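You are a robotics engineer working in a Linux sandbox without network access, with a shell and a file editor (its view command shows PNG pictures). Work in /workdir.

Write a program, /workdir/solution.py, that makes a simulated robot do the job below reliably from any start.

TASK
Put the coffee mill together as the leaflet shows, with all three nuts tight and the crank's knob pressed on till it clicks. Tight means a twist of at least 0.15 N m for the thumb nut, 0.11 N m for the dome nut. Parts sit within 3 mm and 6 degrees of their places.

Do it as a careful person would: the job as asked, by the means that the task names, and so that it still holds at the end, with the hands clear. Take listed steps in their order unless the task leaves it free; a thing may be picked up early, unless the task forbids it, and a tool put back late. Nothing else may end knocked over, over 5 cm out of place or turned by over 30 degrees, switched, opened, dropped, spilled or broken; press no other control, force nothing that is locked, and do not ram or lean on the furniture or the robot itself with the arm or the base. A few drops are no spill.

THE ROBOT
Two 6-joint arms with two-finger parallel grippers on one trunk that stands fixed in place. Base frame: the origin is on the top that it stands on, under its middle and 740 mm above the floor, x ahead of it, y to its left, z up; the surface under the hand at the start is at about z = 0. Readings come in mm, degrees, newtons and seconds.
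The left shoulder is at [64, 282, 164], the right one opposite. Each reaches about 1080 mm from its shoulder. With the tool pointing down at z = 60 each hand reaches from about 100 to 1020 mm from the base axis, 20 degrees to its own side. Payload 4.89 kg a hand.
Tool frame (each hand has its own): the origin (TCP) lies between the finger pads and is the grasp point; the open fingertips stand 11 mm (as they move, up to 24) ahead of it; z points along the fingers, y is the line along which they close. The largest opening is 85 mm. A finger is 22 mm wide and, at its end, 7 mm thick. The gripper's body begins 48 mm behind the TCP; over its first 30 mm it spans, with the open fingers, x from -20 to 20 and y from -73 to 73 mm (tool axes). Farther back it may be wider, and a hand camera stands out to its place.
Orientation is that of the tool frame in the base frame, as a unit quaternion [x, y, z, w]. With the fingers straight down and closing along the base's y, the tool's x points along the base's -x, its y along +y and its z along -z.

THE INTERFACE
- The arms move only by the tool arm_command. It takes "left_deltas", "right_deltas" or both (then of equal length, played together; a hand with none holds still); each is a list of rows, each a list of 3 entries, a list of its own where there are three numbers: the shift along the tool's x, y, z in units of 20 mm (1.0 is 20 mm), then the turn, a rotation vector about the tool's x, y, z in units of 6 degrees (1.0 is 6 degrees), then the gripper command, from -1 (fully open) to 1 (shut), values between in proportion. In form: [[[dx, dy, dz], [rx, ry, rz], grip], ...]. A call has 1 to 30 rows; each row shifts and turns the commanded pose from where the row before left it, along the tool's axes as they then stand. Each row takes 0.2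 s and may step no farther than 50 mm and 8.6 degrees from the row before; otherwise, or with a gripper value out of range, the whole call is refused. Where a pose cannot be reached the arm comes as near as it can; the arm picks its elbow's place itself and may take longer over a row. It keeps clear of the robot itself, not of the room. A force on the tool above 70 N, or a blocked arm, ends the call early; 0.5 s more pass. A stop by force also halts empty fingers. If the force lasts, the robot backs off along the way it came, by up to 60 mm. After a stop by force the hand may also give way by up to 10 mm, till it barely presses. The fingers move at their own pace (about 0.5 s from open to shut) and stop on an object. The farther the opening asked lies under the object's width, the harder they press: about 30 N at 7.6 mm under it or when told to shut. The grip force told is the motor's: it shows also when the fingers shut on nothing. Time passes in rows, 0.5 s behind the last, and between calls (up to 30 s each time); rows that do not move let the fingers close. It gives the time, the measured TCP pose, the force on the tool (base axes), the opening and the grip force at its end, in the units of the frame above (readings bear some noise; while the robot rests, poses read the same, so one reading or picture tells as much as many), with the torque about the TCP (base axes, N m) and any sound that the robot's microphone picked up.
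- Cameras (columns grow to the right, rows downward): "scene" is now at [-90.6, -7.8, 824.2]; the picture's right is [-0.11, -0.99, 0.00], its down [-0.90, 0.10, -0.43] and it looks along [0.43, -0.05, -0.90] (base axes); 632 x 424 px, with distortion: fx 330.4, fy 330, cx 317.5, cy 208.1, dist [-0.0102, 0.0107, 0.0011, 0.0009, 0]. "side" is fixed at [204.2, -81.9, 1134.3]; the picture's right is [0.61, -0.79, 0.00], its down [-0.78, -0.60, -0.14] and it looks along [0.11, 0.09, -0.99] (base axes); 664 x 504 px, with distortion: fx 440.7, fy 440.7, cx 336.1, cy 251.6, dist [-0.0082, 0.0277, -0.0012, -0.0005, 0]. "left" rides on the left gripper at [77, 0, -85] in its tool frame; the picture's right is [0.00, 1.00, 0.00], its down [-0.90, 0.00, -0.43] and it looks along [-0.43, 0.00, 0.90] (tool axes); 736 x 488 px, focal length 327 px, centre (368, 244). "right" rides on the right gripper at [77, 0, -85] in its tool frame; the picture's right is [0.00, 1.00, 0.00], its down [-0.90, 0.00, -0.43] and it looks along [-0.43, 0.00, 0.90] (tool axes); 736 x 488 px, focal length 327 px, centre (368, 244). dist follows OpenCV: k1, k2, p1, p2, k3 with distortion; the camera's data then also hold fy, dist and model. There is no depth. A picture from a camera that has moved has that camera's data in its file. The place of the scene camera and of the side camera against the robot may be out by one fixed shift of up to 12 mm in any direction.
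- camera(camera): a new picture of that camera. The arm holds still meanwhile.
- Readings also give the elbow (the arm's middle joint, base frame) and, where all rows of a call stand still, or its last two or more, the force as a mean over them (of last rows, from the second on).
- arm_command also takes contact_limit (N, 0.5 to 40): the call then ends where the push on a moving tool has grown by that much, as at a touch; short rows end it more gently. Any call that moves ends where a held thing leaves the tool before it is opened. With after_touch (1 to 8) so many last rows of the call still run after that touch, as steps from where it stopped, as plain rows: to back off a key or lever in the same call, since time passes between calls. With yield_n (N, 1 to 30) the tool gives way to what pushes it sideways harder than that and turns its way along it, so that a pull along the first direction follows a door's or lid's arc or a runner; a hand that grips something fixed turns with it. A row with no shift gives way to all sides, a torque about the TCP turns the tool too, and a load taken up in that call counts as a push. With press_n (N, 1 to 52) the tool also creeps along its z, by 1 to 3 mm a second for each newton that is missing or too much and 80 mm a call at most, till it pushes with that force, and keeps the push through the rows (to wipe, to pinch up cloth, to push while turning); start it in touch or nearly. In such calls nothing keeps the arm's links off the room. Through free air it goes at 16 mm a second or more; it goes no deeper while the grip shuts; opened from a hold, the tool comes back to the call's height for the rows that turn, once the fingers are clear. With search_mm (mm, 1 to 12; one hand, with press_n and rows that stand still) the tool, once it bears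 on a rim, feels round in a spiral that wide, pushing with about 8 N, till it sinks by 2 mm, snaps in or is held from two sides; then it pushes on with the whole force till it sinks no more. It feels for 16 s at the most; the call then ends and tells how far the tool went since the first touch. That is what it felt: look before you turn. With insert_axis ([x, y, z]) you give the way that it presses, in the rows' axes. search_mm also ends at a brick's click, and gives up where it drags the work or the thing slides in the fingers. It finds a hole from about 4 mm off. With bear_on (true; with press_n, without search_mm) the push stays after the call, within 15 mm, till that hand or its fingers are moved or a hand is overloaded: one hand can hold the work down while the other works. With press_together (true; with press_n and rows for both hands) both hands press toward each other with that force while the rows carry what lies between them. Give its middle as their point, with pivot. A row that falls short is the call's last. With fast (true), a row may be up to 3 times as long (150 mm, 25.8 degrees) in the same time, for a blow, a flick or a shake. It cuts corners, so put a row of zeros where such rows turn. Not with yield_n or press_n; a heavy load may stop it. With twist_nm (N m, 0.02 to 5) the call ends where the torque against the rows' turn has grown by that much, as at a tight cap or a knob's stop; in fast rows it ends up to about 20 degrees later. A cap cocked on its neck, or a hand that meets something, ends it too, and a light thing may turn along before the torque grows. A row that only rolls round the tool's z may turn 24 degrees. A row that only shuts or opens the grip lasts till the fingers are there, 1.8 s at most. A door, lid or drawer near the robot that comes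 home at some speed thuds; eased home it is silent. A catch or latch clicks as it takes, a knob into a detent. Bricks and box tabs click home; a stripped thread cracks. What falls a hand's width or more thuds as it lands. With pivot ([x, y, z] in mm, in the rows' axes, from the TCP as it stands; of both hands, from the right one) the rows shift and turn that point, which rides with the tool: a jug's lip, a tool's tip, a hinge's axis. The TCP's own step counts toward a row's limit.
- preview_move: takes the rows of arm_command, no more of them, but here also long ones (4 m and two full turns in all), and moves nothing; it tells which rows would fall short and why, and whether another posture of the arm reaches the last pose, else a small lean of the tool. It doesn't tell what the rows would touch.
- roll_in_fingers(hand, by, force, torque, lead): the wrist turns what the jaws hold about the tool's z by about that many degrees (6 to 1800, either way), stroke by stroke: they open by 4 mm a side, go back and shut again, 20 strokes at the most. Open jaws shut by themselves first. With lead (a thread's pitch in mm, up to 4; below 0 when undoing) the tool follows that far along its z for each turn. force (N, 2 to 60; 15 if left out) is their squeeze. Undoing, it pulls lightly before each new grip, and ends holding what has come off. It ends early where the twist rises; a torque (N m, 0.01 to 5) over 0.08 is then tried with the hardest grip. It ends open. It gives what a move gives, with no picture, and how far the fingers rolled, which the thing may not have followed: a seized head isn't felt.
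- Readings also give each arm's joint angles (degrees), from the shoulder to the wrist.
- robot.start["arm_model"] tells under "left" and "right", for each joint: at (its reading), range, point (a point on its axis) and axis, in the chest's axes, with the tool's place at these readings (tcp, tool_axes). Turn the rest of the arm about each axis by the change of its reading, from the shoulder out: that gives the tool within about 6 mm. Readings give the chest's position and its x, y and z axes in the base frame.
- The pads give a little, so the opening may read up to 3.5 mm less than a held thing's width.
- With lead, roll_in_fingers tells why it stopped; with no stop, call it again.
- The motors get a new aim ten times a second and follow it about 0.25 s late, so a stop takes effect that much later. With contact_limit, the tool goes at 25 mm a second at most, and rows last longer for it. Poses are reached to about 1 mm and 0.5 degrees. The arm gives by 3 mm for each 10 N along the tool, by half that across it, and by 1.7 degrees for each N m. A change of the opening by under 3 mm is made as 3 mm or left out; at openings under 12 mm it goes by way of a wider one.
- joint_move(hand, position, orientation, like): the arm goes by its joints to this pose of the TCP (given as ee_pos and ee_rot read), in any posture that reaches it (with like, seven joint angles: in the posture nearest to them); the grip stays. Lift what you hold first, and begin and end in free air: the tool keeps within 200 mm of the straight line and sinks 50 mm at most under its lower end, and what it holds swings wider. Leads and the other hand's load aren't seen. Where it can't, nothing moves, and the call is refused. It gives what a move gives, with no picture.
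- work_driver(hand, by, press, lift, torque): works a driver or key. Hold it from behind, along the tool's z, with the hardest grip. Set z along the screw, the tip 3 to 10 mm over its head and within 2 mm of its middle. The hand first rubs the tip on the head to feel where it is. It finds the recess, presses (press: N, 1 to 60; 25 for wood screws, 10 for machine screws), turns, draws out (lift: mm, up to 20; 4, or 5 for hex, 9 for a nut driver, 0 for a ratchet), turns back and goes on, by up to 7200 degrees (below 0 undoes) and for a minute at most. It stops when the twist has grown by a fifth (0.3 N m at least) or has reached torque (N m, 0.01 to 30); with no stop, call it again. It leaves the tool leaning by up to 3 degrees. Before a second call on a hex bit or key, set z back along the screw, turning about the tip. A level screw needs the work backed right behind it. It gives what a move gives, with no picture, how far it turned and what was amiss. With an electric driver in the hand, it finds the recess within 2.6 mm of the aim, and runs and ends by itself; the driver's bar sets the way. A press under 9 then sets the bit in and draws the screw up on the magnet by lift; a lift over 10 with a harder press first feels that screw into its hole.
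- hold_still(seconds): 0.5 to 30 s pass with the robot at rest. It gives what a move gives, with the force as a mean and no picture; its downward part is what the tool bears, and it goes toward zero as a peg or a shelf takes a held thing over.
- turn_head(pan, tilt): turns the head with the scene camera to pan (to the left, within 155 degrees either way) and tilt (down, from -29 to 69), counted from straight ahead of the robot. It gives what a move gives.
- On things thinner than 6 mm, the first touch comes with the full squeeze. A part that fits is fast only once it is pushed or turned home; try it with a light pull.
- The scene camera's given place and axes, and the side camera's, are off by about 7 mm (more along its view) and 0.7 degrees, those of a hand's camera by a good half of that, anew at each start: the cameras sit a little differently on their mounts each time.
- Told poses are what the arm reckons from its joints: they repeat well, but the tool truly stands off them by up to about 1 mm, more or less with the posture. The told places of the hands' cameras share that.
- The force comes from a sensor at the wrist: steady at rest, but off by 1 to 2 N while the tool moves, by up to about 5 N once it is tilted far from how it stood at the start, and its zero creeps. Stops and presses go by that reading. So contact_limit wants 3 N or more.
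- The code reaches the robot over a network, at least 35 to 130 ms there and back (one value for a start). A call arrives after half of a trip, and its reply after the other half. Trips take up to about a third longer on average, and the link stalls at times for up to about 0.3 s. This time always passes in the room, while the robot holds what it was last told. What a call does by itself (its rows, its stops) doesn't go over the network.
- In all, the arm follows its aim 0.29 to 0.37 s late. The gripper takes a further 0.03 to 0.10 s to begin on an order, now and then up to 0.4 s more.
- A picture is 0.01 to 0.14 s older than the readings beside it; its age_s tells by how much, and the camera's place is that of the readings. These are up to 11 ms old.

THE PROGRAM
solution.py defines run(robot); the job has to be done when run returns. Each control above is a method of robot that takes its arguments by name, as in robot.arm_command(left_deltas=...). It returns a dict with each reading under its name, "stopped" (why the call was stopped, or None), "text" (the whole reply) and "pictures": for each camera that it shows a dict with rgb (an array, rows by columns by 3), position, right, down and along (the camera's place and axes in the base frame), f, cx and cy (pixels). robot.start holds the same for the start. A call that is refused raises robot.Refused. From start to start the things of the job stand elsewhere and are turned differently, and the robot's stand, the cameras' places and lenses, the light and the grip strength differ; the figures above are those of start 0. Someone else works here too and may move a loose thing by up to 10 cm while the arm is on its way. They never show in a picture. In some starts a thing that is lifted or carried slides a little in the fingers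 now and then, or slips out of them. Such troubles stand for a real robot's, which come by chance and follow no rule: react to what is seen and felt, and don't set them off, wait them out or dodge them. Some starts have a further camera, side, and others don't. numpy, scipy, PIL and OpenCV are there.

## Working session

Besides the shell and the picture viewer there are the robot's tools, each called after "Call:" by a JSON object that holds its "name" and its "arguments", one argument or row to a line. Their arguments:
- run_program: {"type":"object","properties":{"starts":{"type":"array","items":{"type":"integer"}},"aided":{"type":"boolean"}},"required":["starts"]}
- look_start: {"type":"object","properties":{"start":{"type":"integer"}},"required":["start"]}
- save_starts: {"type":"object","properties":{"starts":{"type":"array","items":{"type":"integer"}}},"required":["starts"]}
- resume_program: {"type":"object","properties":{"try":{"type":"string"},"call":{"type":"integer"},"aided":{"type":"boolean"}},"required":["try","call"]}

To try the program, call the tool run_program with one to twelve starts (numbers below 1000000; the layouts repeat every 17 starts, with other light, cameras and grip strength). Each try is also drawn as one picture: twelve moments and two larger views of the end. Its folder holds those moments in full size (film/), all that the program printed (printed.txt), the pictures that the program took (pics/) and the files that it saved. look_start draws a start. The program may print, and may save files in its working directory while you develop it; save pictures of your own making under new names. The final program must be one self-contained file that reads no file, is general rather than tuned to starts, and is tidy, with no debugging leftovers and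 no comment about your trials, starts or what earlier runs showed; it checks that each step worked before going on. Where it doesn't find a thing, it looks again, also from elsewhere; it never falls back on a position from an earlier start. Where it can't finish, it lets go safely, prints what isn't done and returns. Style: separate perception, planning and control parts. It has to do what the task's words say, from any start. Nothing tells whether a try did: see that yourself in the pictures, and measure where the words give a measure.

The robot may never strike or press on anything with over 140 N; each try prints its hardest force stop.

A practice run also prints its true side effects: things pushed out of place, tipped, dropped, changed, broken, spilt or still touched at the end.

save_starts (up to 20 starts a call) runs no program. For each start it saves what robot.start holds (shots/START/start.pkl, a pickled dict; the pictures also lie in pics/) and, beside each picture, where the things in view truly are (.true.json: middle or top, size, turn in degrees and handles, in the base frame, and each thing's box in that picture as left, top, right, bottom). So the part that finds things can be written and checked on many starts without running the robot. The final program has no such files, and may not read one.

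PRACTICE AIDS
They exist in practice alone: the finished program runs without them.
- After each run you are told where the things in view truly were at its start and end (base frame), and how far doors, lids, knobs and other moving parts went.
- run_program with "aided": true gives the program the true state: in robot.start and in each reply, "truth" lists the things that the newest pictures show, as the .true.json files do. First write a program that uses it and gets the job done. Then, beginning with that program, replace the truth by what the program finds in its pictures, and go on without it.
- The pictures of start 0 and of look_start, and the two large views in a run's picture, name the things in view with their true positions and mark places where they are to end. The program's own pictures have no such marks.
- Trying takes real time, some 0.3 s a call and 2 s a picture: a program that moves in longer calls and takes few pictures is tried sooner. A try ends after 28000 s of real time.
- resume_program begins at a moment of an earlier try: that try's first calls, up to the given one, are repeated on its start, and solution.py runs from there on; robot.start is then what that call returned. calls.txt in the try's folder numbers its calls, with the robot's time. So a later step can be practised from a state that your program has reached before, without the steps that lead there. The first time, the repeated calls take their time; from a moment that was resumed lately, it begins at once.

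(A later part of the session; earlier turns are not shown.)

```bash
cd /workdir && wc -l src/*.py dev/*.py && cat src/00_head.py src/10_solids.py src/15_gripper.py
```

```text
   102 src/00_head.py
   192 src/10_solids.py
    49 src/15_gripper.py
   172 src/20_parts.py
   262 src/30_vision.py
   136 src/35_search.py
   315 src/40_planning.py
    93 src/50_arm.py
   259 src/60_hands.py
   368 src/70_job.py
    12 dev/common.py
    51 dev/ctl0.py
    30 dev/ev.py
     9 dev/evc.py
    21 dev/exp1.py
    23 dev/exp2.py
    31 dev/exp3.py
    37 dev/exp4.py
    40 dev/exp5.py
     9 dev/exp6.py
    53 dev/fake.py
    31 dev/fit_caps.py
    13 dev/fit_caps2.py
    12 dev/g_truth.py
    87 dev/hooks.py
    46 dev/kin0.py
    20 dev/layouts.py
    12 dev/m_case.py
    42 dev/m_f.py
    37 dev/m_parts.py
     8 dev/m_rise.py
    28 dev/m_shaft.py
    91 dev/meas.py
     7 dev/sub.py
    23 dev/sv.py
    10 dev/test_kin.py
  2731 total
"""Assembles the coffee mill, step by step as its leaflet shows.

The file has four parts: geometry (poses and solid models), perception (finding
and measuring things in pictures), planning (reach, clearance, choice of grasps)
and control (arm commands and the assembly steps).  Lengths are in mm, angles in
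degrees, forces in N; poses are 4 x 4 matrices in the robot's base frame.
"""
import copy
import functools
import itertools
import typing

import cv2
import numpy as np
from scipy import ndimage
from scipy.optimize import least_squares
from scipy.spatial.transform import Rotation

HANDS = ("left", "right")


class StepFailed(Exception):
    """A step did not work out; the message says what was seen or felt."""


# =============================================================================
# Geometry
# =============================================================================

def shift(x=0.0, y=0.0, z=0.0):
    pose = np.eye(4)
    pose[:3, 3] = x, y, z
    return pose


def turn(axis, degrees):
    c, s = np.cos(np.radians(degrees)), np.sin(np.radians(degrees))
    i, j = {"x": (1, 2), "y": (2, 0), "z": (0, 1)}[axis]
    pose = np.eye(4)
    pose[i, i], pose[i, j], pose[j, i], pose[j, j] = c, -s, s, c
    return pose


def twist(values):
    """Pose from a shift (3 values) and a rotation vector in degrees (3 values)."""
    pose = shift(*values[:3])
    pose[:3, :3] = cv2.Rodrigues(np.radians(np.asarray(values[3:], float)))[0]
    return pose


def untwist(pose):
    return np.r_[pose[:3, 3], Rotation.from_matrix(pose[:3, :3]).as_rotvec(degrees=True)]


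def inverse(pose):
    back = np.eye(4)
    back[:3, :3] = pose[:3, :3].T
    back[:3, 3] = -pose[:3, :3].T @ pose[:3, 3]
    return back


def apply(pose, points):
    return np.asarray(points, float) @ pose[:3, :3].T + pose[:3, 3]


def flat_pose(x, y, yaw=0.0, z=0.0):
    return shift(x, y, z) @ turn("z", yaw)


def yaw_of(pose):
    return np.degrees(np.arctan2(pose[1, 0], pose[0, 0]))


def wrap(degrees, period=360.0):
    return (degrees + period / 2) % period - period / 2


def unit(vector):
    return vector / np.maximum(np.linalg.norm(vector, axis=-1, keepdims=True), 1e-9)


def tool_pose(point, yaw=0.0, lean=0.0):
    """Fingers down at `point`; the camera faces along `yaw`, and `lean` tips the fingers that way."""
    return shift(*point) @ turn("z", yaw) @ turn("y", 180.0 - lean)


def tool_yaw(pose):
    return np.degrees(np.arctan2(-pose[0, 1], pose[1, 1]))


def raised(pose, height):
    return shift(z=height) @ pose


def between(start, end, step=40.0, swing=8.0):
    """Poses along the straight way from `start` (left out) to `end`."""
    travel = end[:3, 3] - start[:3, 3]
    spin = untwist(inverse(start) @ end)[3:]
    count = int(max(1, np.ceil(np.linalg.norm(travel) / step), np.ceil(np.linalg.norm(spin) / swing)))
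    return [shift(*(travel * k / count)) @ start @ twist(np.r_[0, 0, 0, spin * k / count])
            for k in range(1, count + 1)]


class Block:
    """A box between two corners."""

    def __init__(self, low, high):
        self.low, self.high = np.array(low, float), np.array(high, float)

    def distance(self, points):
        gaps = np.maximum(self.low - points, points - self.high)
        return np.linalg.norm(np.maximum(gaps, 0), axis=-1) + np.minimum(gaps.max(axis=-1), 0)

    def crossing(self, points, eye):
        """How far from each point its line of sight to `eye` enters the box and leaves it."""
        with np.errstate(divide="ignore", invalid="ignore"):
            bounds = np.array([self.low - points, self.high - points]) / unit(eye - points)
        leave = np.minimum(bounds.max(axis=0).min(axis=1), np.linalg.norm(eye - points, axis=1))
        return np.maximum(bounds.min(axis=0).max(axis=1), 0), leave

    def hides(self, points, eye):
        enter, leave = self.crossing(points, eye)
        return leave > enter

    def skin(self, step):
        """Points all over the faces."""
        axes = [np.linspace(a, b, 2 + int((b - a) / step)) for a, b in zip(self.low, self.high)]
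        points = np.stack(np.meshgrid(*axes), -1).reshape(-1, 3)
        return points[self.distance(points) > -1e-6]

    def creases(self, spacing):
        for axis in range(3):
            length = self.high[axis] - self.low[axis]
            count = max(1, int(length / spacing))
            others = [k for k in range(3) if k != axis]
            for corner in itertools.product(*[(self.low[k], self.high[k]) for k in others]):
                points = np.empty((count, 3))
                points[:, others] = corner
                points[:, axis] = self.low[axis] + (np.arange(count) + 0.5) * length / count
                yield points, np.tile(np.eye(3)[axis], (count, 1))

    def flanks(self, eye, spacing):
        return []


class Turned:
    """A body of revolution about its own z axis, from (height, radius) pairs, bottom first."""

    def __init__(self, profile, x=0.0, y=0.0, pose=None, smooth=()):
        self.z, self.r = np.array(profile, float).T
        self.pose = shift(x, y) if pose is None else pose
        self.back = inverse(self.pose)
        self.smooth = smooth
        self.slope = np.arctan2(-np.diff(self.r), np.diff(self.z))
        corners = apply(self.pose, list(itertools.product(*[(-self.r.max(), self.r.max())] * 2, self.z[[0, -1]])))
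        self.low, self.high = corners.min(axis=0), corners.max(axis=0)

    def distance(self, points):
        local = apply(self.back, points)
        z, r = local[..., 2], np.hypot(local[..., 0], local[..., 1])
        nearest = np.full(z.shape, np.inf)
        heights, radii = np.r_[self.z[0], self.z, self.z[-1]], np.r_[0, self.r, 0]
        for z0, r0, dz, dr in zip(heights, radii, np.diff(heights), np.diff(radii)):
            along = np.clip(((z - z0) * dz + (r - r0) * dr) / max(dz * dz + dr * dr, 1e-9), 0, 1)
            nearest = np.minimum(nearest, np.hypot(z - z0 - along * dz, r - r0 - along * dr))
        return np.where(r < np.interp(z, self.z, self.r, left=-1, right=-1), -nearest, nearest)

    def placed(self, z, r, angle, rise, spread, spin):
        c, s = np.cos(angle), np.sin(angle)
        points = np.stack(np.broadcast_arrays(r * c, r * s, z), -1)
        tangents = np.stack(np.broadcast_arrays(spread * c - spin * s, spread * s + spin * c, rise + 0 * z), -1)
        return apply(self.pose, points), unit(tangents) @ self.pose[:3, :3].T

    def creases(self, spacing):
        for k, (z, r) in enumerate(zip(self.z, self.r)):
            if k not in self.smooth and r > 0:
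                angles = np.linspace(0, 2 * np.pi, max(10, int(2 * np.pi * r / spacing)), endpoint=False)
                yield self.placed(z, r, angles, 0.0, 0.0, 1.0)

    def flanks(self, eye, spacing):
        """The outline that the curved faces have as seen from `eye`."""
        eye = apply(self.back, eye)
        reach, bearing = max(np.hypot(eye[0], eye[1]), 1e-6), np.arctan2(eye[1], eye[0])

        def grazing(z, r, slope):
            return (r - (eye[2] - z) * np.tan(slope)) / reach

        for k, slope in enumerate(self.slope):
            dz, dr = self.z[k + 1] - self.z[k], self.r[k + 1] - self.r[k]
            cosine = grazing(self.z[k], self.r[k], slope) if dz > 0.01 else 2.0
            if abs(cosine) < 1:
                count = max(1, int(np.hypot(dz, dr) / spacing))
                share = (np.arange(count) + 0.5) / count
                for angle in (bearing - np.arccos(cosine), bearing + np.arccos(cosine)):
                    yield self.placed(self.z[k] + share * dz, self.r[k] + share * dr, angle, dz, dr, 0.0)
        for k in self.smooth:
            angles = np.linspace(0, 2 * np.pi, max(10, int(2 * np.pi * self.r[k] / spacing)), endpoint=False)
            below, above = (np.cos(angles - bearing) > grazing(self.z[k], self.r[k], s) for s in self.slope[k - 1:k + 1])
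            yield self.placed(self.z[k], self.r[k], angles[below != above], 0.0, 0.0, 1.0)


class Solid:
    """Bodies, less cuts, plus inserts; gives distances to it and the edges that a camera sees of it."""

    def __init__(self, bodies, cuts=(), inserts=(), spacing=2.5):
        self.bodies, self.cuts, self.inserts, self.spacing = list(bodies), list(cuts), list(inserts), spacing
        self.low = np.min([b.low for b in self.bodies + self.inserts], axis=0)
        self.high = np.max([b.high for b in self.bodies + self.inserts], axis=0)
        self.box = Block(self.low, self.high)
        self.middle, self.radius = (self.low + self.high) / 2, np.linalg.norm(self.high - self.low) / 2
        self.creases = self.on_surface(
            [c for b in self.bodies + self.cuts + self.inserts for c in b.creases(spacing)])

    def distance(self, points):
        result = np.min([b.distance(points) for b in self.bodies], axis=0)
        for cut in self.cuts:
            result = np.maximum(result, -cut.distance(points))
        for insert in self.inserts:
            result = np.minimum(result, insert.distance(points))
        return result

    def on_surface(self, samples):
        points, tangents = (np.vstack([s[k] for s in samples] + [np.zeros((0, 3))]) for k in (0, 1))
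        keep = np.abs(self.distance(points)) < 0.02
        return points[keep], tangents[keep]

    def voxels(self):
        """Cell size and, for each cell of the bounding box, whether it lies in the material."""
        cell = max(0.4, self.radius / 130)
        axes = [np.arange(a + cell / 2, b, cell, dtype=np.float32) for a, b in zip(self.low, self.high)]
        filled = [self.distance(np.stack(np.meshgrid([x], *axes[1:], indexing="ij"), -1))[0] < -0.9 * cell
                  for x in axes[0]]
        return cell, np.pad(filled, 1)

    def skin(self):
        """Points all over the surface, a little over a millimetre apart."""
        cell, filled = self.voxels
        outer = ndimage.binary_dilation(filled)
        points = self.low + cell * (np.argwhere(outer & ~filled) - 0.5)
        return points[np.unique(np.round(points / 1.1), axis=0, return_index=True)[1]]

    def hides(self, points, eye):
        """Which of the points lie behind this solid, as seen from `eye`."""
        rays = unit(eye - points)
        enter, leave = self.box.crossing(points, eye)
        hidden = leave > enter
        if hidden.any():
            cell, filled = self.voxels
            way = enter[hidden, None] + (leave - enter)[hidden, None] * np.linspace(0, 1, 60) ** 1.5
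            index = ((points[hidden, None] + way[..., None] * rays[hidden, None] - self.low) / cell + 1).astype(int)
            hidden[hidden] = filled[tuple(np.clip(index, 0, np.array(filled.shape) - 1).T)].any(axis=0)
        return hidden

    def edges(self, eye):
        """Points on the edges that are seen from `eye`, and the edges' directions there."""
        flanks = self.on_surface([f for b in self.bodies + self.inserts for f in b.flanks(eye, self.spacing)])
        points, tangents = (np.vstack(pair) for pair in zip(self.creases, flanks))
        seen = ~self.hides(points, eye)
        return points[seen], tangents[seen]


def beads(capsules, count=5):
    """Points along capsules (rows of two ends and a radius), and their radii."""
    return np.linspace(capsules[:, :3], capsules[:, 3:6], count).reshape(-1, 3), np.tile(capsules[:, 6], count)


class Limbs:
    """Capsules that stand between a camera and the table."""

    def __init__(self, capsules):
        self.centres, self.radii = beads(capsules, 12)

    def hides(self, points, eye):
        offsets = self.centres - eye
        along = unit(points - eye) @ offsets.T
        return ((along > 0) & ((offsets ** 2).sum(axis=1) - along ** 2 < (self.radii + 10) ** 2)).any(axis=-1)


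class Chart:
    """A grid of cells over a rectangle of the table."""

    def __init__(self, cell, low, high):
        self.cell, self.corner = cell, np.array(low, float)
        self.shape = tuple(((high - self.corner) / cell).astype(int))

    def cells(self, points):
        index = ((points[..., :2] - self.corner) / self.cell + 0.5).astype(int)
        return np.clip(index[..., 0], 0, self.shape[0] - 1), np.clip(index[..., 1], 0, self.shape[1] - 1)

    def places(self):
        return self.corner + self.cell * np.moveaxis(np.indices(self.shape, np.float32), 0, -1)

class Gripper:
    """Shape of a hand in its tool frame, for an opening `gap`."""
    OPEN = 85.2
    CAMERA = np.array([[0.0, -0.9026, -0.4305, 77.0], [1.0, 0.0, 0.0, 0.0],
                       [0.0, -0.4305, 0.9026, -85.0], [0.0, 0.0, 0.0, 1.0]])

    @staticmethod
    def tip(gap):
        """How far the fingertips stand ahead of the TCP."""
        return 11.0 + 0.95 * (np.sqrt(57.15 ** 2 - (gap / 2 - 5.0) ** 2) - 43.04)

    @classmethod
    def fingers(cls, gap):
        """Boxes round the two pads, then round their links and the palm."""
        tip, face = cls.tip(gap), gap / 2
        spans = [(11, face, face + 7.5, tip - 37.5, tip), (8, face + 7, face + 12, tip - 20, tip - 6),
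                 (8, face + 7, face + 17, tip - 40, tip - 20), (14, face + 3, face + 31, tip - 55, tip - 38),
                 (20, max(face, 10), max(face + 31, 46), tip - 68, tip - 48),
                 (20, 10, max(face + 31, 64), -95, tip - 66)]
        return [Block((-x, min(s * a, s * b), z0), (x, max(s * a, s * b), z1))
                for x, a, b, z0, z1 in spans for s in (-1, 1)] + [Block((-20, -32, -80), (20, 32, -48))]

    @classmethod
    @functools.cache
    def skin(cls, gap):
        """Points all over the hand, with its housing and camera."""
        housing = [Block((-38, -22, -140), (38, 22, -76)), Block((-26, -36, -140), (26, 36, -76)),
                   Block((-56, -18, -124), (-33, 18, -80)), Block((58, -18, -120), (100, 18, -77))]
        fingers = cls.fingers(gap)
        return np.vstack([b.skin(4) for b in fingers[:4]] + [b.skin(8) for b in fingers[4:]]
                         + [b.skin(12) for b in housing]).astype(np.float32)


class Pads:
    """The crisp edges of the finger pads, from which a hand camera learns how it sits on its mount."""
    LINES = np.array([[(-11, 0.11, -36), (-11, 0.10, -7)], [(-6, -0.22, 0), (6, -0.22, 0)],
                      [(9.84, 0.7, -1.16), (9.84, 5.5, -1.16)], [(11, 6.72, -36), (11, 6.72, -7)],
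                      [(11, 1.62, -36), (11, 1.62, -7)], [(11, 1.8, -36.8), (11, 6.0, -36.8)]])

    def __init__(self, gap):
        runs = [np.linspace(a, b, max(4, int(np.linalg.norm(b - a)))) for a, b in self.LINES]
        points = np.vstack(runs) + [0, gap / 2, Gripper.tip(gap)]
        tangents = np.vstack([unit(np.gradient(run, axis=0)) for run in runs])
        self.samples = np.vstack([points, points * [1, -1, 1]]), np.vstack([tangents, tangents * [1, -1, 1]])

    def edges(self, eye):
        return self.samples
```

```bash
cd /workdir && cat src/20_parts.py src/30_vision.py
```

```text
# =============================================================================
# The mill's parts
# =============================================================================

class Pinch:
    """A place where the pads can take a part.

    They close across `width` there and touch along a band that rises by `height` from `point`.
    `spin` turns the closing line about the part's axis, `slant` tips it.
    """

    def __init__(self, point, width, height, spin=0.0, slant=0.0, slack=18.0, cost=0.0):
        self.frame = tool_pose(point, spin) @ turn("x", slant)
        self.width, self.height, self.opening, self.cost = width, height, min(width + slack, 85.0), cost

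    def turned(self):
        """The same pinch with the hand the other way round."""
        other = copy.copy(self)
        other.frame = self.frame @ turn("z", 180)
        return other


class Grasp:
    """A pinch taken with the tool leaning; the fingertips' middle lies `aside` and `ahead` of the band's foot."""

    def __init__(self, pinch, lean=0.0, aside=0.0, ahead=0.0):
        self.width, self.opening, self.lean = pinch.width, pinch.opening, lean
        self.tool = pinch.frame @ turn("y", -lean) @ shift(aside, 0, ahead - Gripper.tip(pinch.width))
        band = apply(inverse(self.tool) @ pinch.frame, np.linspace([0, 0, 0], [0, 0, -pinch.height], 30))
        held = (np.abs(band[:, 0]) < 9) & (band[:, 2] < Gripper.tip(pinch.width) + 0.01)
        self.touch = pinch.height * held.mean()
        self.middle = band[held].mean(axis=0) if held.any() else None
        self.cost = pinch.cost + abs(lean) / 30 + abs(aside) / 20 + 8 / (self.touch + 0.01) + abs(ahead) / 50
        self.corners = apply(self.tool, [(x, 0, Gripper.tip(pinch.width)) for x in (-11, 11)])

    def suits(self, pose):
        """Whether the tool points down, and the fingertips keep off the table, with the part in this pose."""
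        return pose[2, :3] @ self.tool[:3, 2] < -0.5 and apply(pose, self.corners)[:, 2].min() > 1.0


class Kind:
    """A sort of part: its shape, how it can lie on the table and where it can be taken.

    `period` is the turn about its axis after which it looks the same, 0 if it is round.
    `rests` are its poses on the table other than upright, as (height of its origin, tilt).
    `tint` is its colour against the table's: logarithms of the ratios of lightness, redness and blueness.
    """

    def __init__(self, name, tint, solid, period, pinches, rests=()):
        self.name, self.tint, self.solid, self.period, self.pinches = name, tint, solid, period, pinches
        self.rests = [np.eye(4)] + [shift(z=height) @ turn("y", tilt) for height, tilt in rests]
        self.spins = [turn("z", angle) for angle in np.arange(0, 360, period or 15)]

    def spins_in(self, pose):
        """The turns about its axis that leave it as it lies, with the pinches level."""
        return self.spins if abs(pose[2, 2]) > 0.95 else self.spins[::12]

    def rests_toward(self, pose):
        """The rests between upright and the one it has in `pose`, upright first."""
        steps = int(np.argmin([abs(rest[2, 2] - pose[2, 2]) for rest in self.rests]))
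        return self.rests[:steps + 1] + self.rests[:1] * (steps == 0)

    def grasps(self):
        """All grasps that hold it well enough to move it about, best first."""
        pinches = self.pinches + [pinch.turned() for pinch in self.pinches if self.period]
        leans = [0, 12, -12, 24, -24, 34, -34, 45, -45, 56, -56] + [90, -90, 135, -135, 180] * (len(self.rests) > 1)
        grasps = set()
        for pinch, lean in itertools.product(pinches, leans):
            choice = [Grasp(pinch, lean, aside, ahead) for aside in ((0, -5, 5, -8, 8) if lean else (0,))
                      for ahead in ((13, 9, 4, 0, -2, -4, -6) if lean else (0,))]
            choice = sorted((grasp for grasp in choice if grasp.touch > 3), key=lambda grasp: grasp.cost)
            clear = functools.cache(
                lambda g: self.solid.distance(apply(g.tool, Gripper.skin(round(g.opening)))).min() >= 0)
            for rests in itertools.combinations_with_replacement(self.rests, 2):
                fitting = (g for g in choice if all(any(g.suits(r @ s) for s in self.spins[::12]) for r in rests))
                grasps.update(itertools.islice(filter(clear, fitting), 2))
        return sorted(grasps, key=lambda grasp: (grasp.cost, *grasp.tool.ravel()))


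def bored(profile, bore, spacing=1.0, smooth=()):
    """A turned part with a straight bore right through it."""
    return Solid([Turned(profile, smooth=smooth)], [Turned([(0, bore), (profile[-1][0], bore)])], spacing=spacing)


CASE = Kind("case", (-0.5, 0.07, 0.12), Solid(
    [Block((-66, -66, 75.5), (66, 66, 86.5)), Block((-65.2, -65.2, 0), (65.2, 65.2, 15)),
     Block((-58, -58, 15), (58, 58, 75.5))]
    + [Turned([(86.5, 5.5), (130, 5.5), (130, 3), (147, 3), (148, 2)], x, smooth=(3,)) for x in (-55, 55)],
    [Turned([(40, 20), (79.5, 20), (79.5, 27.7), (86.5, 27.7)]), Block((-48, -58, 15), (48, 50, 56))],
    [Turned([(61, 12), (63, 12), (63, 2.9), (68, 2.9), (70, 1)])]),
    360, [Pinch((0, side * 41.3, 72.5), 49.3, 14, slack=16) for side in (-1, 1)])

DRAWER = Kind("drawer", (-0.45, 0.02, 0.0), Solid(
    [Block((-51.4, -45, 0), (51.4, -40, 44.5)), Block((-46.7, -40, 0), (46.7, 64.3, 39)),
     Turned([(0, 3.5), (10.8, 3.5), (10.8, 8.7), (20, 8.7)], pose=shift(0, -45, 23.5) @ turn("x", 90))],
    [Block((-42, -36.2, 4), (42, 55, 39))]),
    360, [Pinch((side * 44.35, y, 16), 4.7, 23, 90, slack=20) for y in (-12, 15, 36) for side in (-1, 1)])

SHAFT = Kind("burr shaft", (-0.3, -0.04, 0.05), Solid(
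    [Turned([(0, 17.1), (1, 17.1), (27.6, 8.1), (27.6, 6), (96, 6)]),
     Turned([(96, 3), (115, 3), (116.5, 2)], smooth=(1,))], spacing=1.5),
    0, [Pinch((0, 0, 72), 12, 24, slack=22), Pinch((0, 0, 36), 12, 24, slack=22)], [(17.1, 97.0)])

SQUARE = Solid([Block((-3.8, -3.8, 96), (3.8, 3.8, 106.5))], spacing=0.6)

RING = Kind("ring burr", (-0.55, -0.11, 0.19), Solid(
    [Turned([(0, 27.1), (19.5, 27.1)])], [Turned([(0, 12), (6, 12), (19.5, 22.1)])], spacing=1.5),
    0, [Pinch((0, 0, 3), 54.2, 16.5)], [(27.1, 90), (19.5, 180)])

HOPPER = Kind("hopper", (-0.7, 0.31, -0.11), Solid(
    [Turned([(0, 28.6), (8, 28.6), (22.6, 41.6), (39.5, 46.6)], smooth=(2,))],
    [Turned([(0, 26), (8, 26), (22.6, 39), (39.5, 44.1)], smooth=(2,))], spacing=2),
    0, [Pinch((0, side * 40.4, 25), 3.9, 15, slant=side * 16.5) for side in (1, -1)])

BRIDGE = Kind("bridge", (-0.7, -0.14, 0.23), Solid(
    [Block((-66.7, -11.8, 0), (66.7, 11.8, 9))],
    [Turned([(0, radius), (9, radius)], x) for x, radius in ((0, 6.5), (-55, 3.8), (55, 3.8))], spacing=1.5),
    180, [Pinch((x, 0, 1.5), 23.6, 7.5) for x in (0, 25, -25)])

THUMB_NUT = Kind("thumb nut", (-0.1, 0.0, -0.33), bored([(0, 7), (3, 7), (3, 11.6), (14, 11.6)], 3.3),
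                 0, [Pinch((0, 0, 3), 23.4, 11)], [(11.6, 90), (14, 180)])

BUSH = Kind("bush", (0.22, -0.13, 0.18), bored([(0, 12), (9, 12)], 6.4),
            0, [Pinch((0, 0, 1.5), 24, 7.5)], [(12, 90)])

WHEEL = Kind("setting wheel", (-0.6, 0.55, 0.15), bored([(0, 20.6), (8, 20.6)], 6.4, 1.5),
             0, [Pinch((0, 0, 1.5), 41, 6.5)], [(20.6, 90)])

CRANK = Kind("crank", (-0.64, -0.12, 0.21), Solid(
    [Turned([(0, 12), (12, 12)]), Block((0, -6.4, 1.2), (85, 6.4, 8.5)),
     Turned([(0, 10), (10, 10), (10, 4), (24.5, 4), (26, 2.5)], 85, smooth=(3,))],
    [Block((-4.15, -4.15, 0), (4.15, 4.15, 12))], spacing=1.2),
    360, [Pinch((x, 0, 1.5), 12.8, 7, slack=20) for x in (27, 42, 58)]
    + [Pinch((85, 0, 11.5), 8, 13, spin, cost=2) for spin in (0, 45, 90, 135)])

DOME_NUT = Kind("dome nut", (-0.3, -0.03, 0.1), Solid(
    [Turned([(0, 12.9), (8.3, 12.9), (14, 11.4), (19.6, 6), (20, 3)], smooth=(1, 2, 3))], spacing=1),
    0, [Pinch((0, 0, 1.5), 25.8, 8)], [(12.9, 90)])

KNOB = Kind("knob", (-0.15, 0.04, -0.09), Solid(
    [Turned([(0, 11.4), (17.2, 11.4), (22.8, 15.5), (31.6, 15.8), (38.2, 13), (42, 9.7)], smooth=(2, 3, 4))],
    [Turned([(0, 5.3), (18, 5.3)])], spacing=1.2),
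    0, [Pinch((0, 0, 18), 31.6, 15)], [(11.2, 79.5), (42, 180)])

KINDS = [CASE, DRAWER, HOPPER, RING, BRIDGE, CRANK, WHEEL, BUSH, THUMB_NUT, THUMB_NUT, SHAFT, KNOB, DOME_NUT]


class Thing:
    """One part and where it is: its pose is `local` in the frame of its `holder` (a hand, the case or none)."""

    def __init__(self, kind, pose):
        self.kind, self.holder, self.local = kind, None, pose

    @property
    def pose(self):
        return self.local if self.holder is None else self.holder.pose @ self.local

    def hand_to(self, holder, pose=None):
        pose = self.pose if pose is None else pose
        self.holder, self.local = holder, pose if holder is None else inverse(holder.pose) @ pose

    @property
    def footing(self):
        """The level frame on the table under it."""
        return flat_pose(*self.pose[:2, 3], tool_yaw(self.pose))

    @property
    def upright(self):
        return self.pose[2, 2] > 0.95

# =============================================================================
# Perception
# =============================================================================

def sample(image, pixels):
    """Bilinear look-up at an array (rows, columns, 2) of pixel places; zero outside the image."""
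    pixels = np.asarray(pixels, np.float32)
    return cv2.remap(image, pixels[..., 0], pixels[..., 1], cv2.INTER_LINEAR)


def edge_field(tones, floor):
    """Two channels: cosine and sine of twice the edge normal's angle, fading out where contrast is under `floor`."""
    across, down = (cv2.Sobel(tones, -1, *order, ksize=3) / 8 for order in ((1, 0), (0, 1)))
    xx, yy, xy = (across ** 2).sum(-1), (down ** 2).sum(-1), (across * down).sum(-1)
    return np.dstack([xx - yy, 2 * xy]) / (xx + yy + floor ** 2)[..., None]


def doubled(normals):
    return np.stack([normals[..., 0] ** 2 - normals[..., 1] ** 2, 2 * normals[..., 0] * normals[..., 1]], -1)


class Mount:
    """How far a hand camera sits off its told place: a shift and a turn in its own axes."""
    SPREAD = np.array([4.0, 4.0, 5.0, 0.3, 0.3, 0.3])

    def __init__(self):
        self.error = np.zeros(6)


class Picture:
    """A hand camera's picture, with where the hand stood; `limbs` are the parts of the robot that it may show."""

    def __init__(self, data, mount, gap, limbs=None):
        self.rgb, self.mount, self.gap, self.limbs = np.asarray(data["rgb"], np.uint8), mount, gap, limbs
        self.focal, self.centre = data["f"], np.array([data["cx"], data["cy"]]) - 0.5
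        told = shift(*data["position"])
        told[:3, :3] = Rotation.from_matrix(np.transpose([data["right"], data["down"], data["along"]])).as_matrix()
        self.tool = told @ inverse(Gripper.CAMERA)
        self.size = np.array(self.rgb.shape[1::-1])
        self.fingers = [Block(block.low - 0.6, block.high + 0.6) for block in Gripper.fingers(gap)]

    @property
    def pose(self):
        return self.tool @ Gripper.CAMERA @ twist(self.mount.error)

    def tones(self):
        """Smoothed logarithmic colours, so that an edge counts alike in light and in shade."""
        return np.log(cv2.GaussianBlur(self.rgb.astype(np.float32), (0, 0), 0.8) + 30)

    def field(self):
        return edge_field(self.tones, 0.022)

    def clear(self):
        """1 where the picture is not covered by the robot."""
        mask = np.ones(self.rgb.shape[:2], np.uint8)
        if self.limbs:
            coarse = np.moveaxis(np.mgrid[2:self.size[0]:4, 2:self.size[1]:4], 0, -1).transpose(1, 0, 2)
            rays = np.dstack([coarse - self.centre, np.full(coarse.shape[:2], self.focal)])
            mask -= cv2.resize(self.limbs.hides(apply(self.pose, rays), self.pose[:3, 3]).astype(np.uint8), self.size)
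        to_camera = inverse(Gripper.CAMERA @ twist(self.mount.error))
        for block in self.fingers:
            corners = self.project(apply(to_camera, list(itertools.product(*zip(block.low, block.high)))))
            cv2.fillConvexPoly(mask, cv2.convexHull(np.round(corners).astype(np.int32)), 0)
        mask[[0, -1]], mask[:, [0, -1]] = 0, 0
        return cv2.erode(mask, np.ones((7, 7), np.uint8)).astype(np.float32)

    def project(self, points):
        """Pixels of points given in the camera's frame."""
        return points[..., :2] / np.maximum(points[..., 2:], 1.0) * self.focal + self.centre

    def pixels(self, points):
        return self.project(apply(inverse(self.pose), points))

    def laid(self, image, chart, height):
        """An image of this picture's size, as it falls on a level plane over the chart."""
        plane = inverse(self.pose)[:3] @ shift(*chart.corner, height) @ np.diag([chart.cell] * 3 + [1])[:, [1, 0, 3]]
        lens = np.array([[self.focal, 0, self.centre[0]], [0, self.focal, self.centre[1]], [0, 0, 1]])
        return cv2.warpPerspective(image, lens @ plane, chart.shape[::-1], flags=cv2.INTER_LINEAR | cv2.WARP_INVERSE_MAP)

    def normals(self, points, tangents):
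        along = unit(self.project(points + 0.2 * tangents) - self.project(points))
        return np.stack([-along[..., 1], along[..., 0]], -1)

    def nearest_edges(self, pixels, normals, reach):
        """For each pixel, the offset along its normal to the likeliest edge, and that edge's weight."""
        offsets = np.arange(-reach - 1, reach + 1.01, 0.5)
        line = pixels[:, None] + offsets[:, None] * normals[:, None]
        profile = sum(sample(self.tones, line + k * normals[:, None, ::-1] * [1, -1]) for k in (-1.2, 0, 1.2)) / 3
        slope = np.linalg.norm(profile[:, 2:] - profile[:, :-2], axis=2)
        peaks = (slope[:, 1:-1] >= slope[:, 2:]) & (slope[:, 1:-1] >= slope[:, :-2])
        merit = peaks * np.sqrt(slope[:, 1:-1]) * np.exp(-(offsets[2:-2] / reach) ** 2)
        rows, best = np.arange(len(pixels)), merit.argmax(axis=1)
        before, top, after = (slope[rows, best + k] for k in range(3))
        fine = np.clip(0.5 * (before - after) / np.minimum(before - 2 * top + after, -1e-6), -1, 1)
        inside = np.all((line[:, [0, -1]] > 2) & (line[:, [0, -1]] < self.size - 3), axis=(1, 2))
        return offsets[best + 2] + 0.5 * fine, inside * (merit.max(axis=1) > 0) * top ** 2 / (top ** 2 + 0.04 ** 2)


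class Sighting:
    """The edges of a solid that a picture should show, less those behind the fingers or behind `others`."""

    def __init__(self, picture, solid, pose, others=(), fingers=True):
        self.picture = picture
        camera = picture.pose
        points, tangents = solid.edges(apply(inverse(pose), camera[:3, 3]))
        world = apply(pose, points)
        ahead = apply(inverse(camera), world)
        seen = (ahead[:, 2] > 30) & np.all(np.abs(picture.project(ahead) - picture.centre) < picture.size / 2 - 4, 1)
        limbs = [(picture.limbs, np.eye(4))] if picture.limbs else []
        for other, place in [(block, picture.tool) for block in picture.fingers] * fingers + limbs + list(others):
            if seen.any():
                back = inverse(place)
                seen[seen] = ~other.hides(apply(back, world[seen]), apply(back, camera[:3, 3]))
        self.points, self.tangents, self.share = points[seen], tangents[seen], seen.mean() if len(seen) else 0.0

    def lay(self, in_camera):
        """Pixels and normals of the edges, for the solid's pose in the camera's frame."""
        points = apply(in_camera, self.points)
        return self.picture.project(points), self.picture.normals(points, self.tangents @ in_camera[:3, :3].T)

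    def support(self, in_camera):
        """How well the picture's edges run along the solid's: near 0 by chance, 1 at best."""
        pixels, normals = self.lay(in_camera)
        return float((sample(self.picture.field, pixels[None])[0] * doubled(normals)).sum(-1).mean())


def adjust(terms, values, spread, reaches, centre=0.0):
    """Fits `values` so that model edges lie on picture edges.

    Each term is a sighting and a function from the values to the solid's pose in that camera's frame.
    `spread` is how far each value is expected to lie from `centre`; `reaches` are search widths in pixels.
    """
    values, firmness = np.array(values, float), 1 / np.asarray(spread, float) ** 2
    terms = [term for term in terms if len(term[0].points)]
    for reach in reaches if terms else ():
        slopes, misses, weights = [], [], []
        for sighting, place in terms:
            pixels, normals = sighting.lay(place(values))
            miss, weight = sighting.picture.nearest_edges(pixels, normals, reach)
            moved = [sighting.picture.project(apply(place(values + step), sighting.points))
                     for step in 0.01 * np.eye(len(values))]
            slopes.append(((np.array(moved) - pixels) * normals).sum(-1).T / 0.01)
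            misses.append(miss)
            weights.append(weight)
        slopes, misses, weights = np.vstack(slopes), np.concatenate(misses), np.concatenate(weights)
        step = np.zeros(len(values))
        for tolerance in (0.6, 0.4, 0.3, 0.2, 0.2):
            trust = 2 * weights / (1 + ((slopes @ step - misses) / (tolerance * reach)) ** 2)
            step = np.linalg.solve(slopes.T @ (trust[:, None] * slopes) + np.diag(firmness),
                                   slopes.T @ (trust * misses) - firmness * (values - centre))
        values += step
    return values


class Match:
    """Fits solids that keep their places to one another into pictures.

    `members` are (solid, pose) pairs; they move with `frame`, along and about whose axes each `spread` counts.
    """

    def __init__(self, members, frame, pictures, others=()):
        self.members = [(solid, inverse(frame) @ pose) for solid, pose in members]
        self.start, self.values, self.pictures, self.others = frame, np.zeros(6), pictures, list(others)

    @property
    def frame(self):
        return self.start @ twist(self.values)

    @property
    def pose(self):
        """Where the first member now is."""
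        return self.frame @ self.members[0][1]

    def terms(self):
        placed = [(solid, self.frame @ local) for solid, local in self.members]
        terms = [(Sighting(picture, *placed[k], self.others + placed[:k] + placed[k + 1:]),
                  lambda v, front=inverse(picture.pose) @ self.start, local=local: front @ twist(v) @ local)
                 for picture in self.pictures for k, (_, local) in enumerate(self.members)]
        return [term for term in terms if len(term[0].points)]

    def scan(self, *ranges, blur=1.5):
        """Jumps to the best of all combinations of the six ranges of values."""
        steps = np.array(list(itertools.product(*[np.atleast_1d(values) for values in ranges])), float)
        shifts, turns = steps[:, :3], steps[:, 3:]
        scores = np.zeros(len(steps))
        for sighting, place in self.terms():
            picture, few = sighting.picture, slice(None, None, 1 + len(sighting.points) // 200)
            field, front = cv2.GaussianBlur(picture.field, (0, 0), blur), inverse(picture.pose) @ self.start
            for spin in np.unique(turns, axis=0):
                rows, in_camera = np.all(turns == spin, axis=1), place(self.values + np.r_[0, 0, 0, spin])
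                points = apply(in_camera, sighting.points[few]) + (shifts[rows] @ front[:3, :3].T)[:, None]
                weights = doubled(sighting.lay(in_camera)[1][few]) * (few.step or 1)
                scores[rows] += (sample(field, picture.project(points)) * weights).sum(axis=(1, 2))
        best = steps[np.argmax(scores - 1e-6 * np.abs(steps).sum(axis=1))]
        self.start, self.values = self.start @ twist(self.values + best), np.zeros(6)
        return self

    def refine(self, spread, reaches=(4, 3, 2, 1.5)):
        for stage in (reaches[:2], reaches[2:]):
            self.values = adjust(self.terms(), self.values, np.maximum(spread, 1e-3), stage)
        return self

    def rate(self):
        """Sets `support`, how well the pictures bear the fit out, and `share`, how much of it they show."""
        terms = self.terms()
        counts = np.array([len(sighting.points) for sighting, _ in terms])
        self.support = counts @ [s.support(place(self.values)) for s, place in terms] / max(counts.sum(), 1)
        self.share = max([sighting.share for sighting, _ in terms], default=0.0)
        return self


def square_angle(shaft_pose, pictures, others):
    """How far the square on the shaft is turned about the shaft's axis."""
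    angles, span = np.arange(-45, 45, 3.0), np.arange(-1.5, 1.6, 0.3)
    supports = np.zeros(len(angles))
    for picture in pictures:
        matches = [Match([(SQUARE, shaft_pose @ turn("z", angle))], shaft_pose, [picture], others) for angle in angles]
        supports += [match.scan(span, span, 0, 0, 0, 0, blur=0.5).rate().support for match in matches]
    return angles[np.argmax(ndimage.gaussian_filter1d(supports, 1.5, mode="wrap"))]


def pad_terms(pictures):
    return [(Sighting(picture, Pads(picture.gap), picture.tool, fingers=False),
             lambda v: inverse(Gripper.CAMERA @ twist(v[:6]))) for picture in pictures]


def calibrate_on_fingers(pictures):
    """Sets the mount of the camera that took these pictures, all with the hand wide open."""
    first = pictures[0]
    field = cv2.GaussianBlur(np.mean([edge_field(p.tones, 0.05) for p in pictures], axis=0), (0, 0), 1.2)
    points, tangents = (part[::3] for part in Pads(first.gap).samples)
    back = inverse(Gripper.CAMERA)
    points, tangents = apply(back, points), tangents @ back[:3, :3].T
    weights = doubled(first.normals(points, tangents))
    across = np.array(list(itertools.product(np.arange(-13, 13.1, 0.6), repeat=2)))
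    best = (-np.inf, None)
    for depth in np.arange(-15, 15.1, 1.5):
        shifts = np.c_[across, np.full(len(across), depth)]
        scores = (sample(field, first.project(points - shifts[:, None])) * weights).sum(-1).mean(-1)
        best = max(best, (scores.max(), tuple(shifts[scores.argmax()])))
    first.mount.error = adjust(pad_terms(pictures), np.r_[best[1], 0, 0, 0], Mount.SPREAD / len(pictures) ** 0.5,
                               (4, 3, 2, 1.5, 1.5))
    for picture in pictures:
        picture.__dict__.pop("clear", None)



def calibrate_on_solid(pictures, solid, pose, others):
    """Improves the camera's mount from pictures of a solid taken at several turns of the wrist; returns its pose."""
    mount = pictures[0].mount
    values = np.r_[mount.error, np.zeros(6)]
    for reaches in ((5, 3), (2, 1.5, 1.5)):
        terms = [(Sighting(picture, solid, pose @ twist(values[6:]), others),
                  lambda v, told=picture.tool @ Gripper.CAMERA: inverse(told @ twist(v[:6])) @ pose @ twist(v[6:]))
                 for picture in pictures]
        values = adjust(terms + pad_terms(pictures), values, np.r_[Mount.SPREAD, 5, 5, 2, 0.1, 0.1, 3], reaches)
        mount.error = values[:6]
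    return pose @ twist(values[6:])
```

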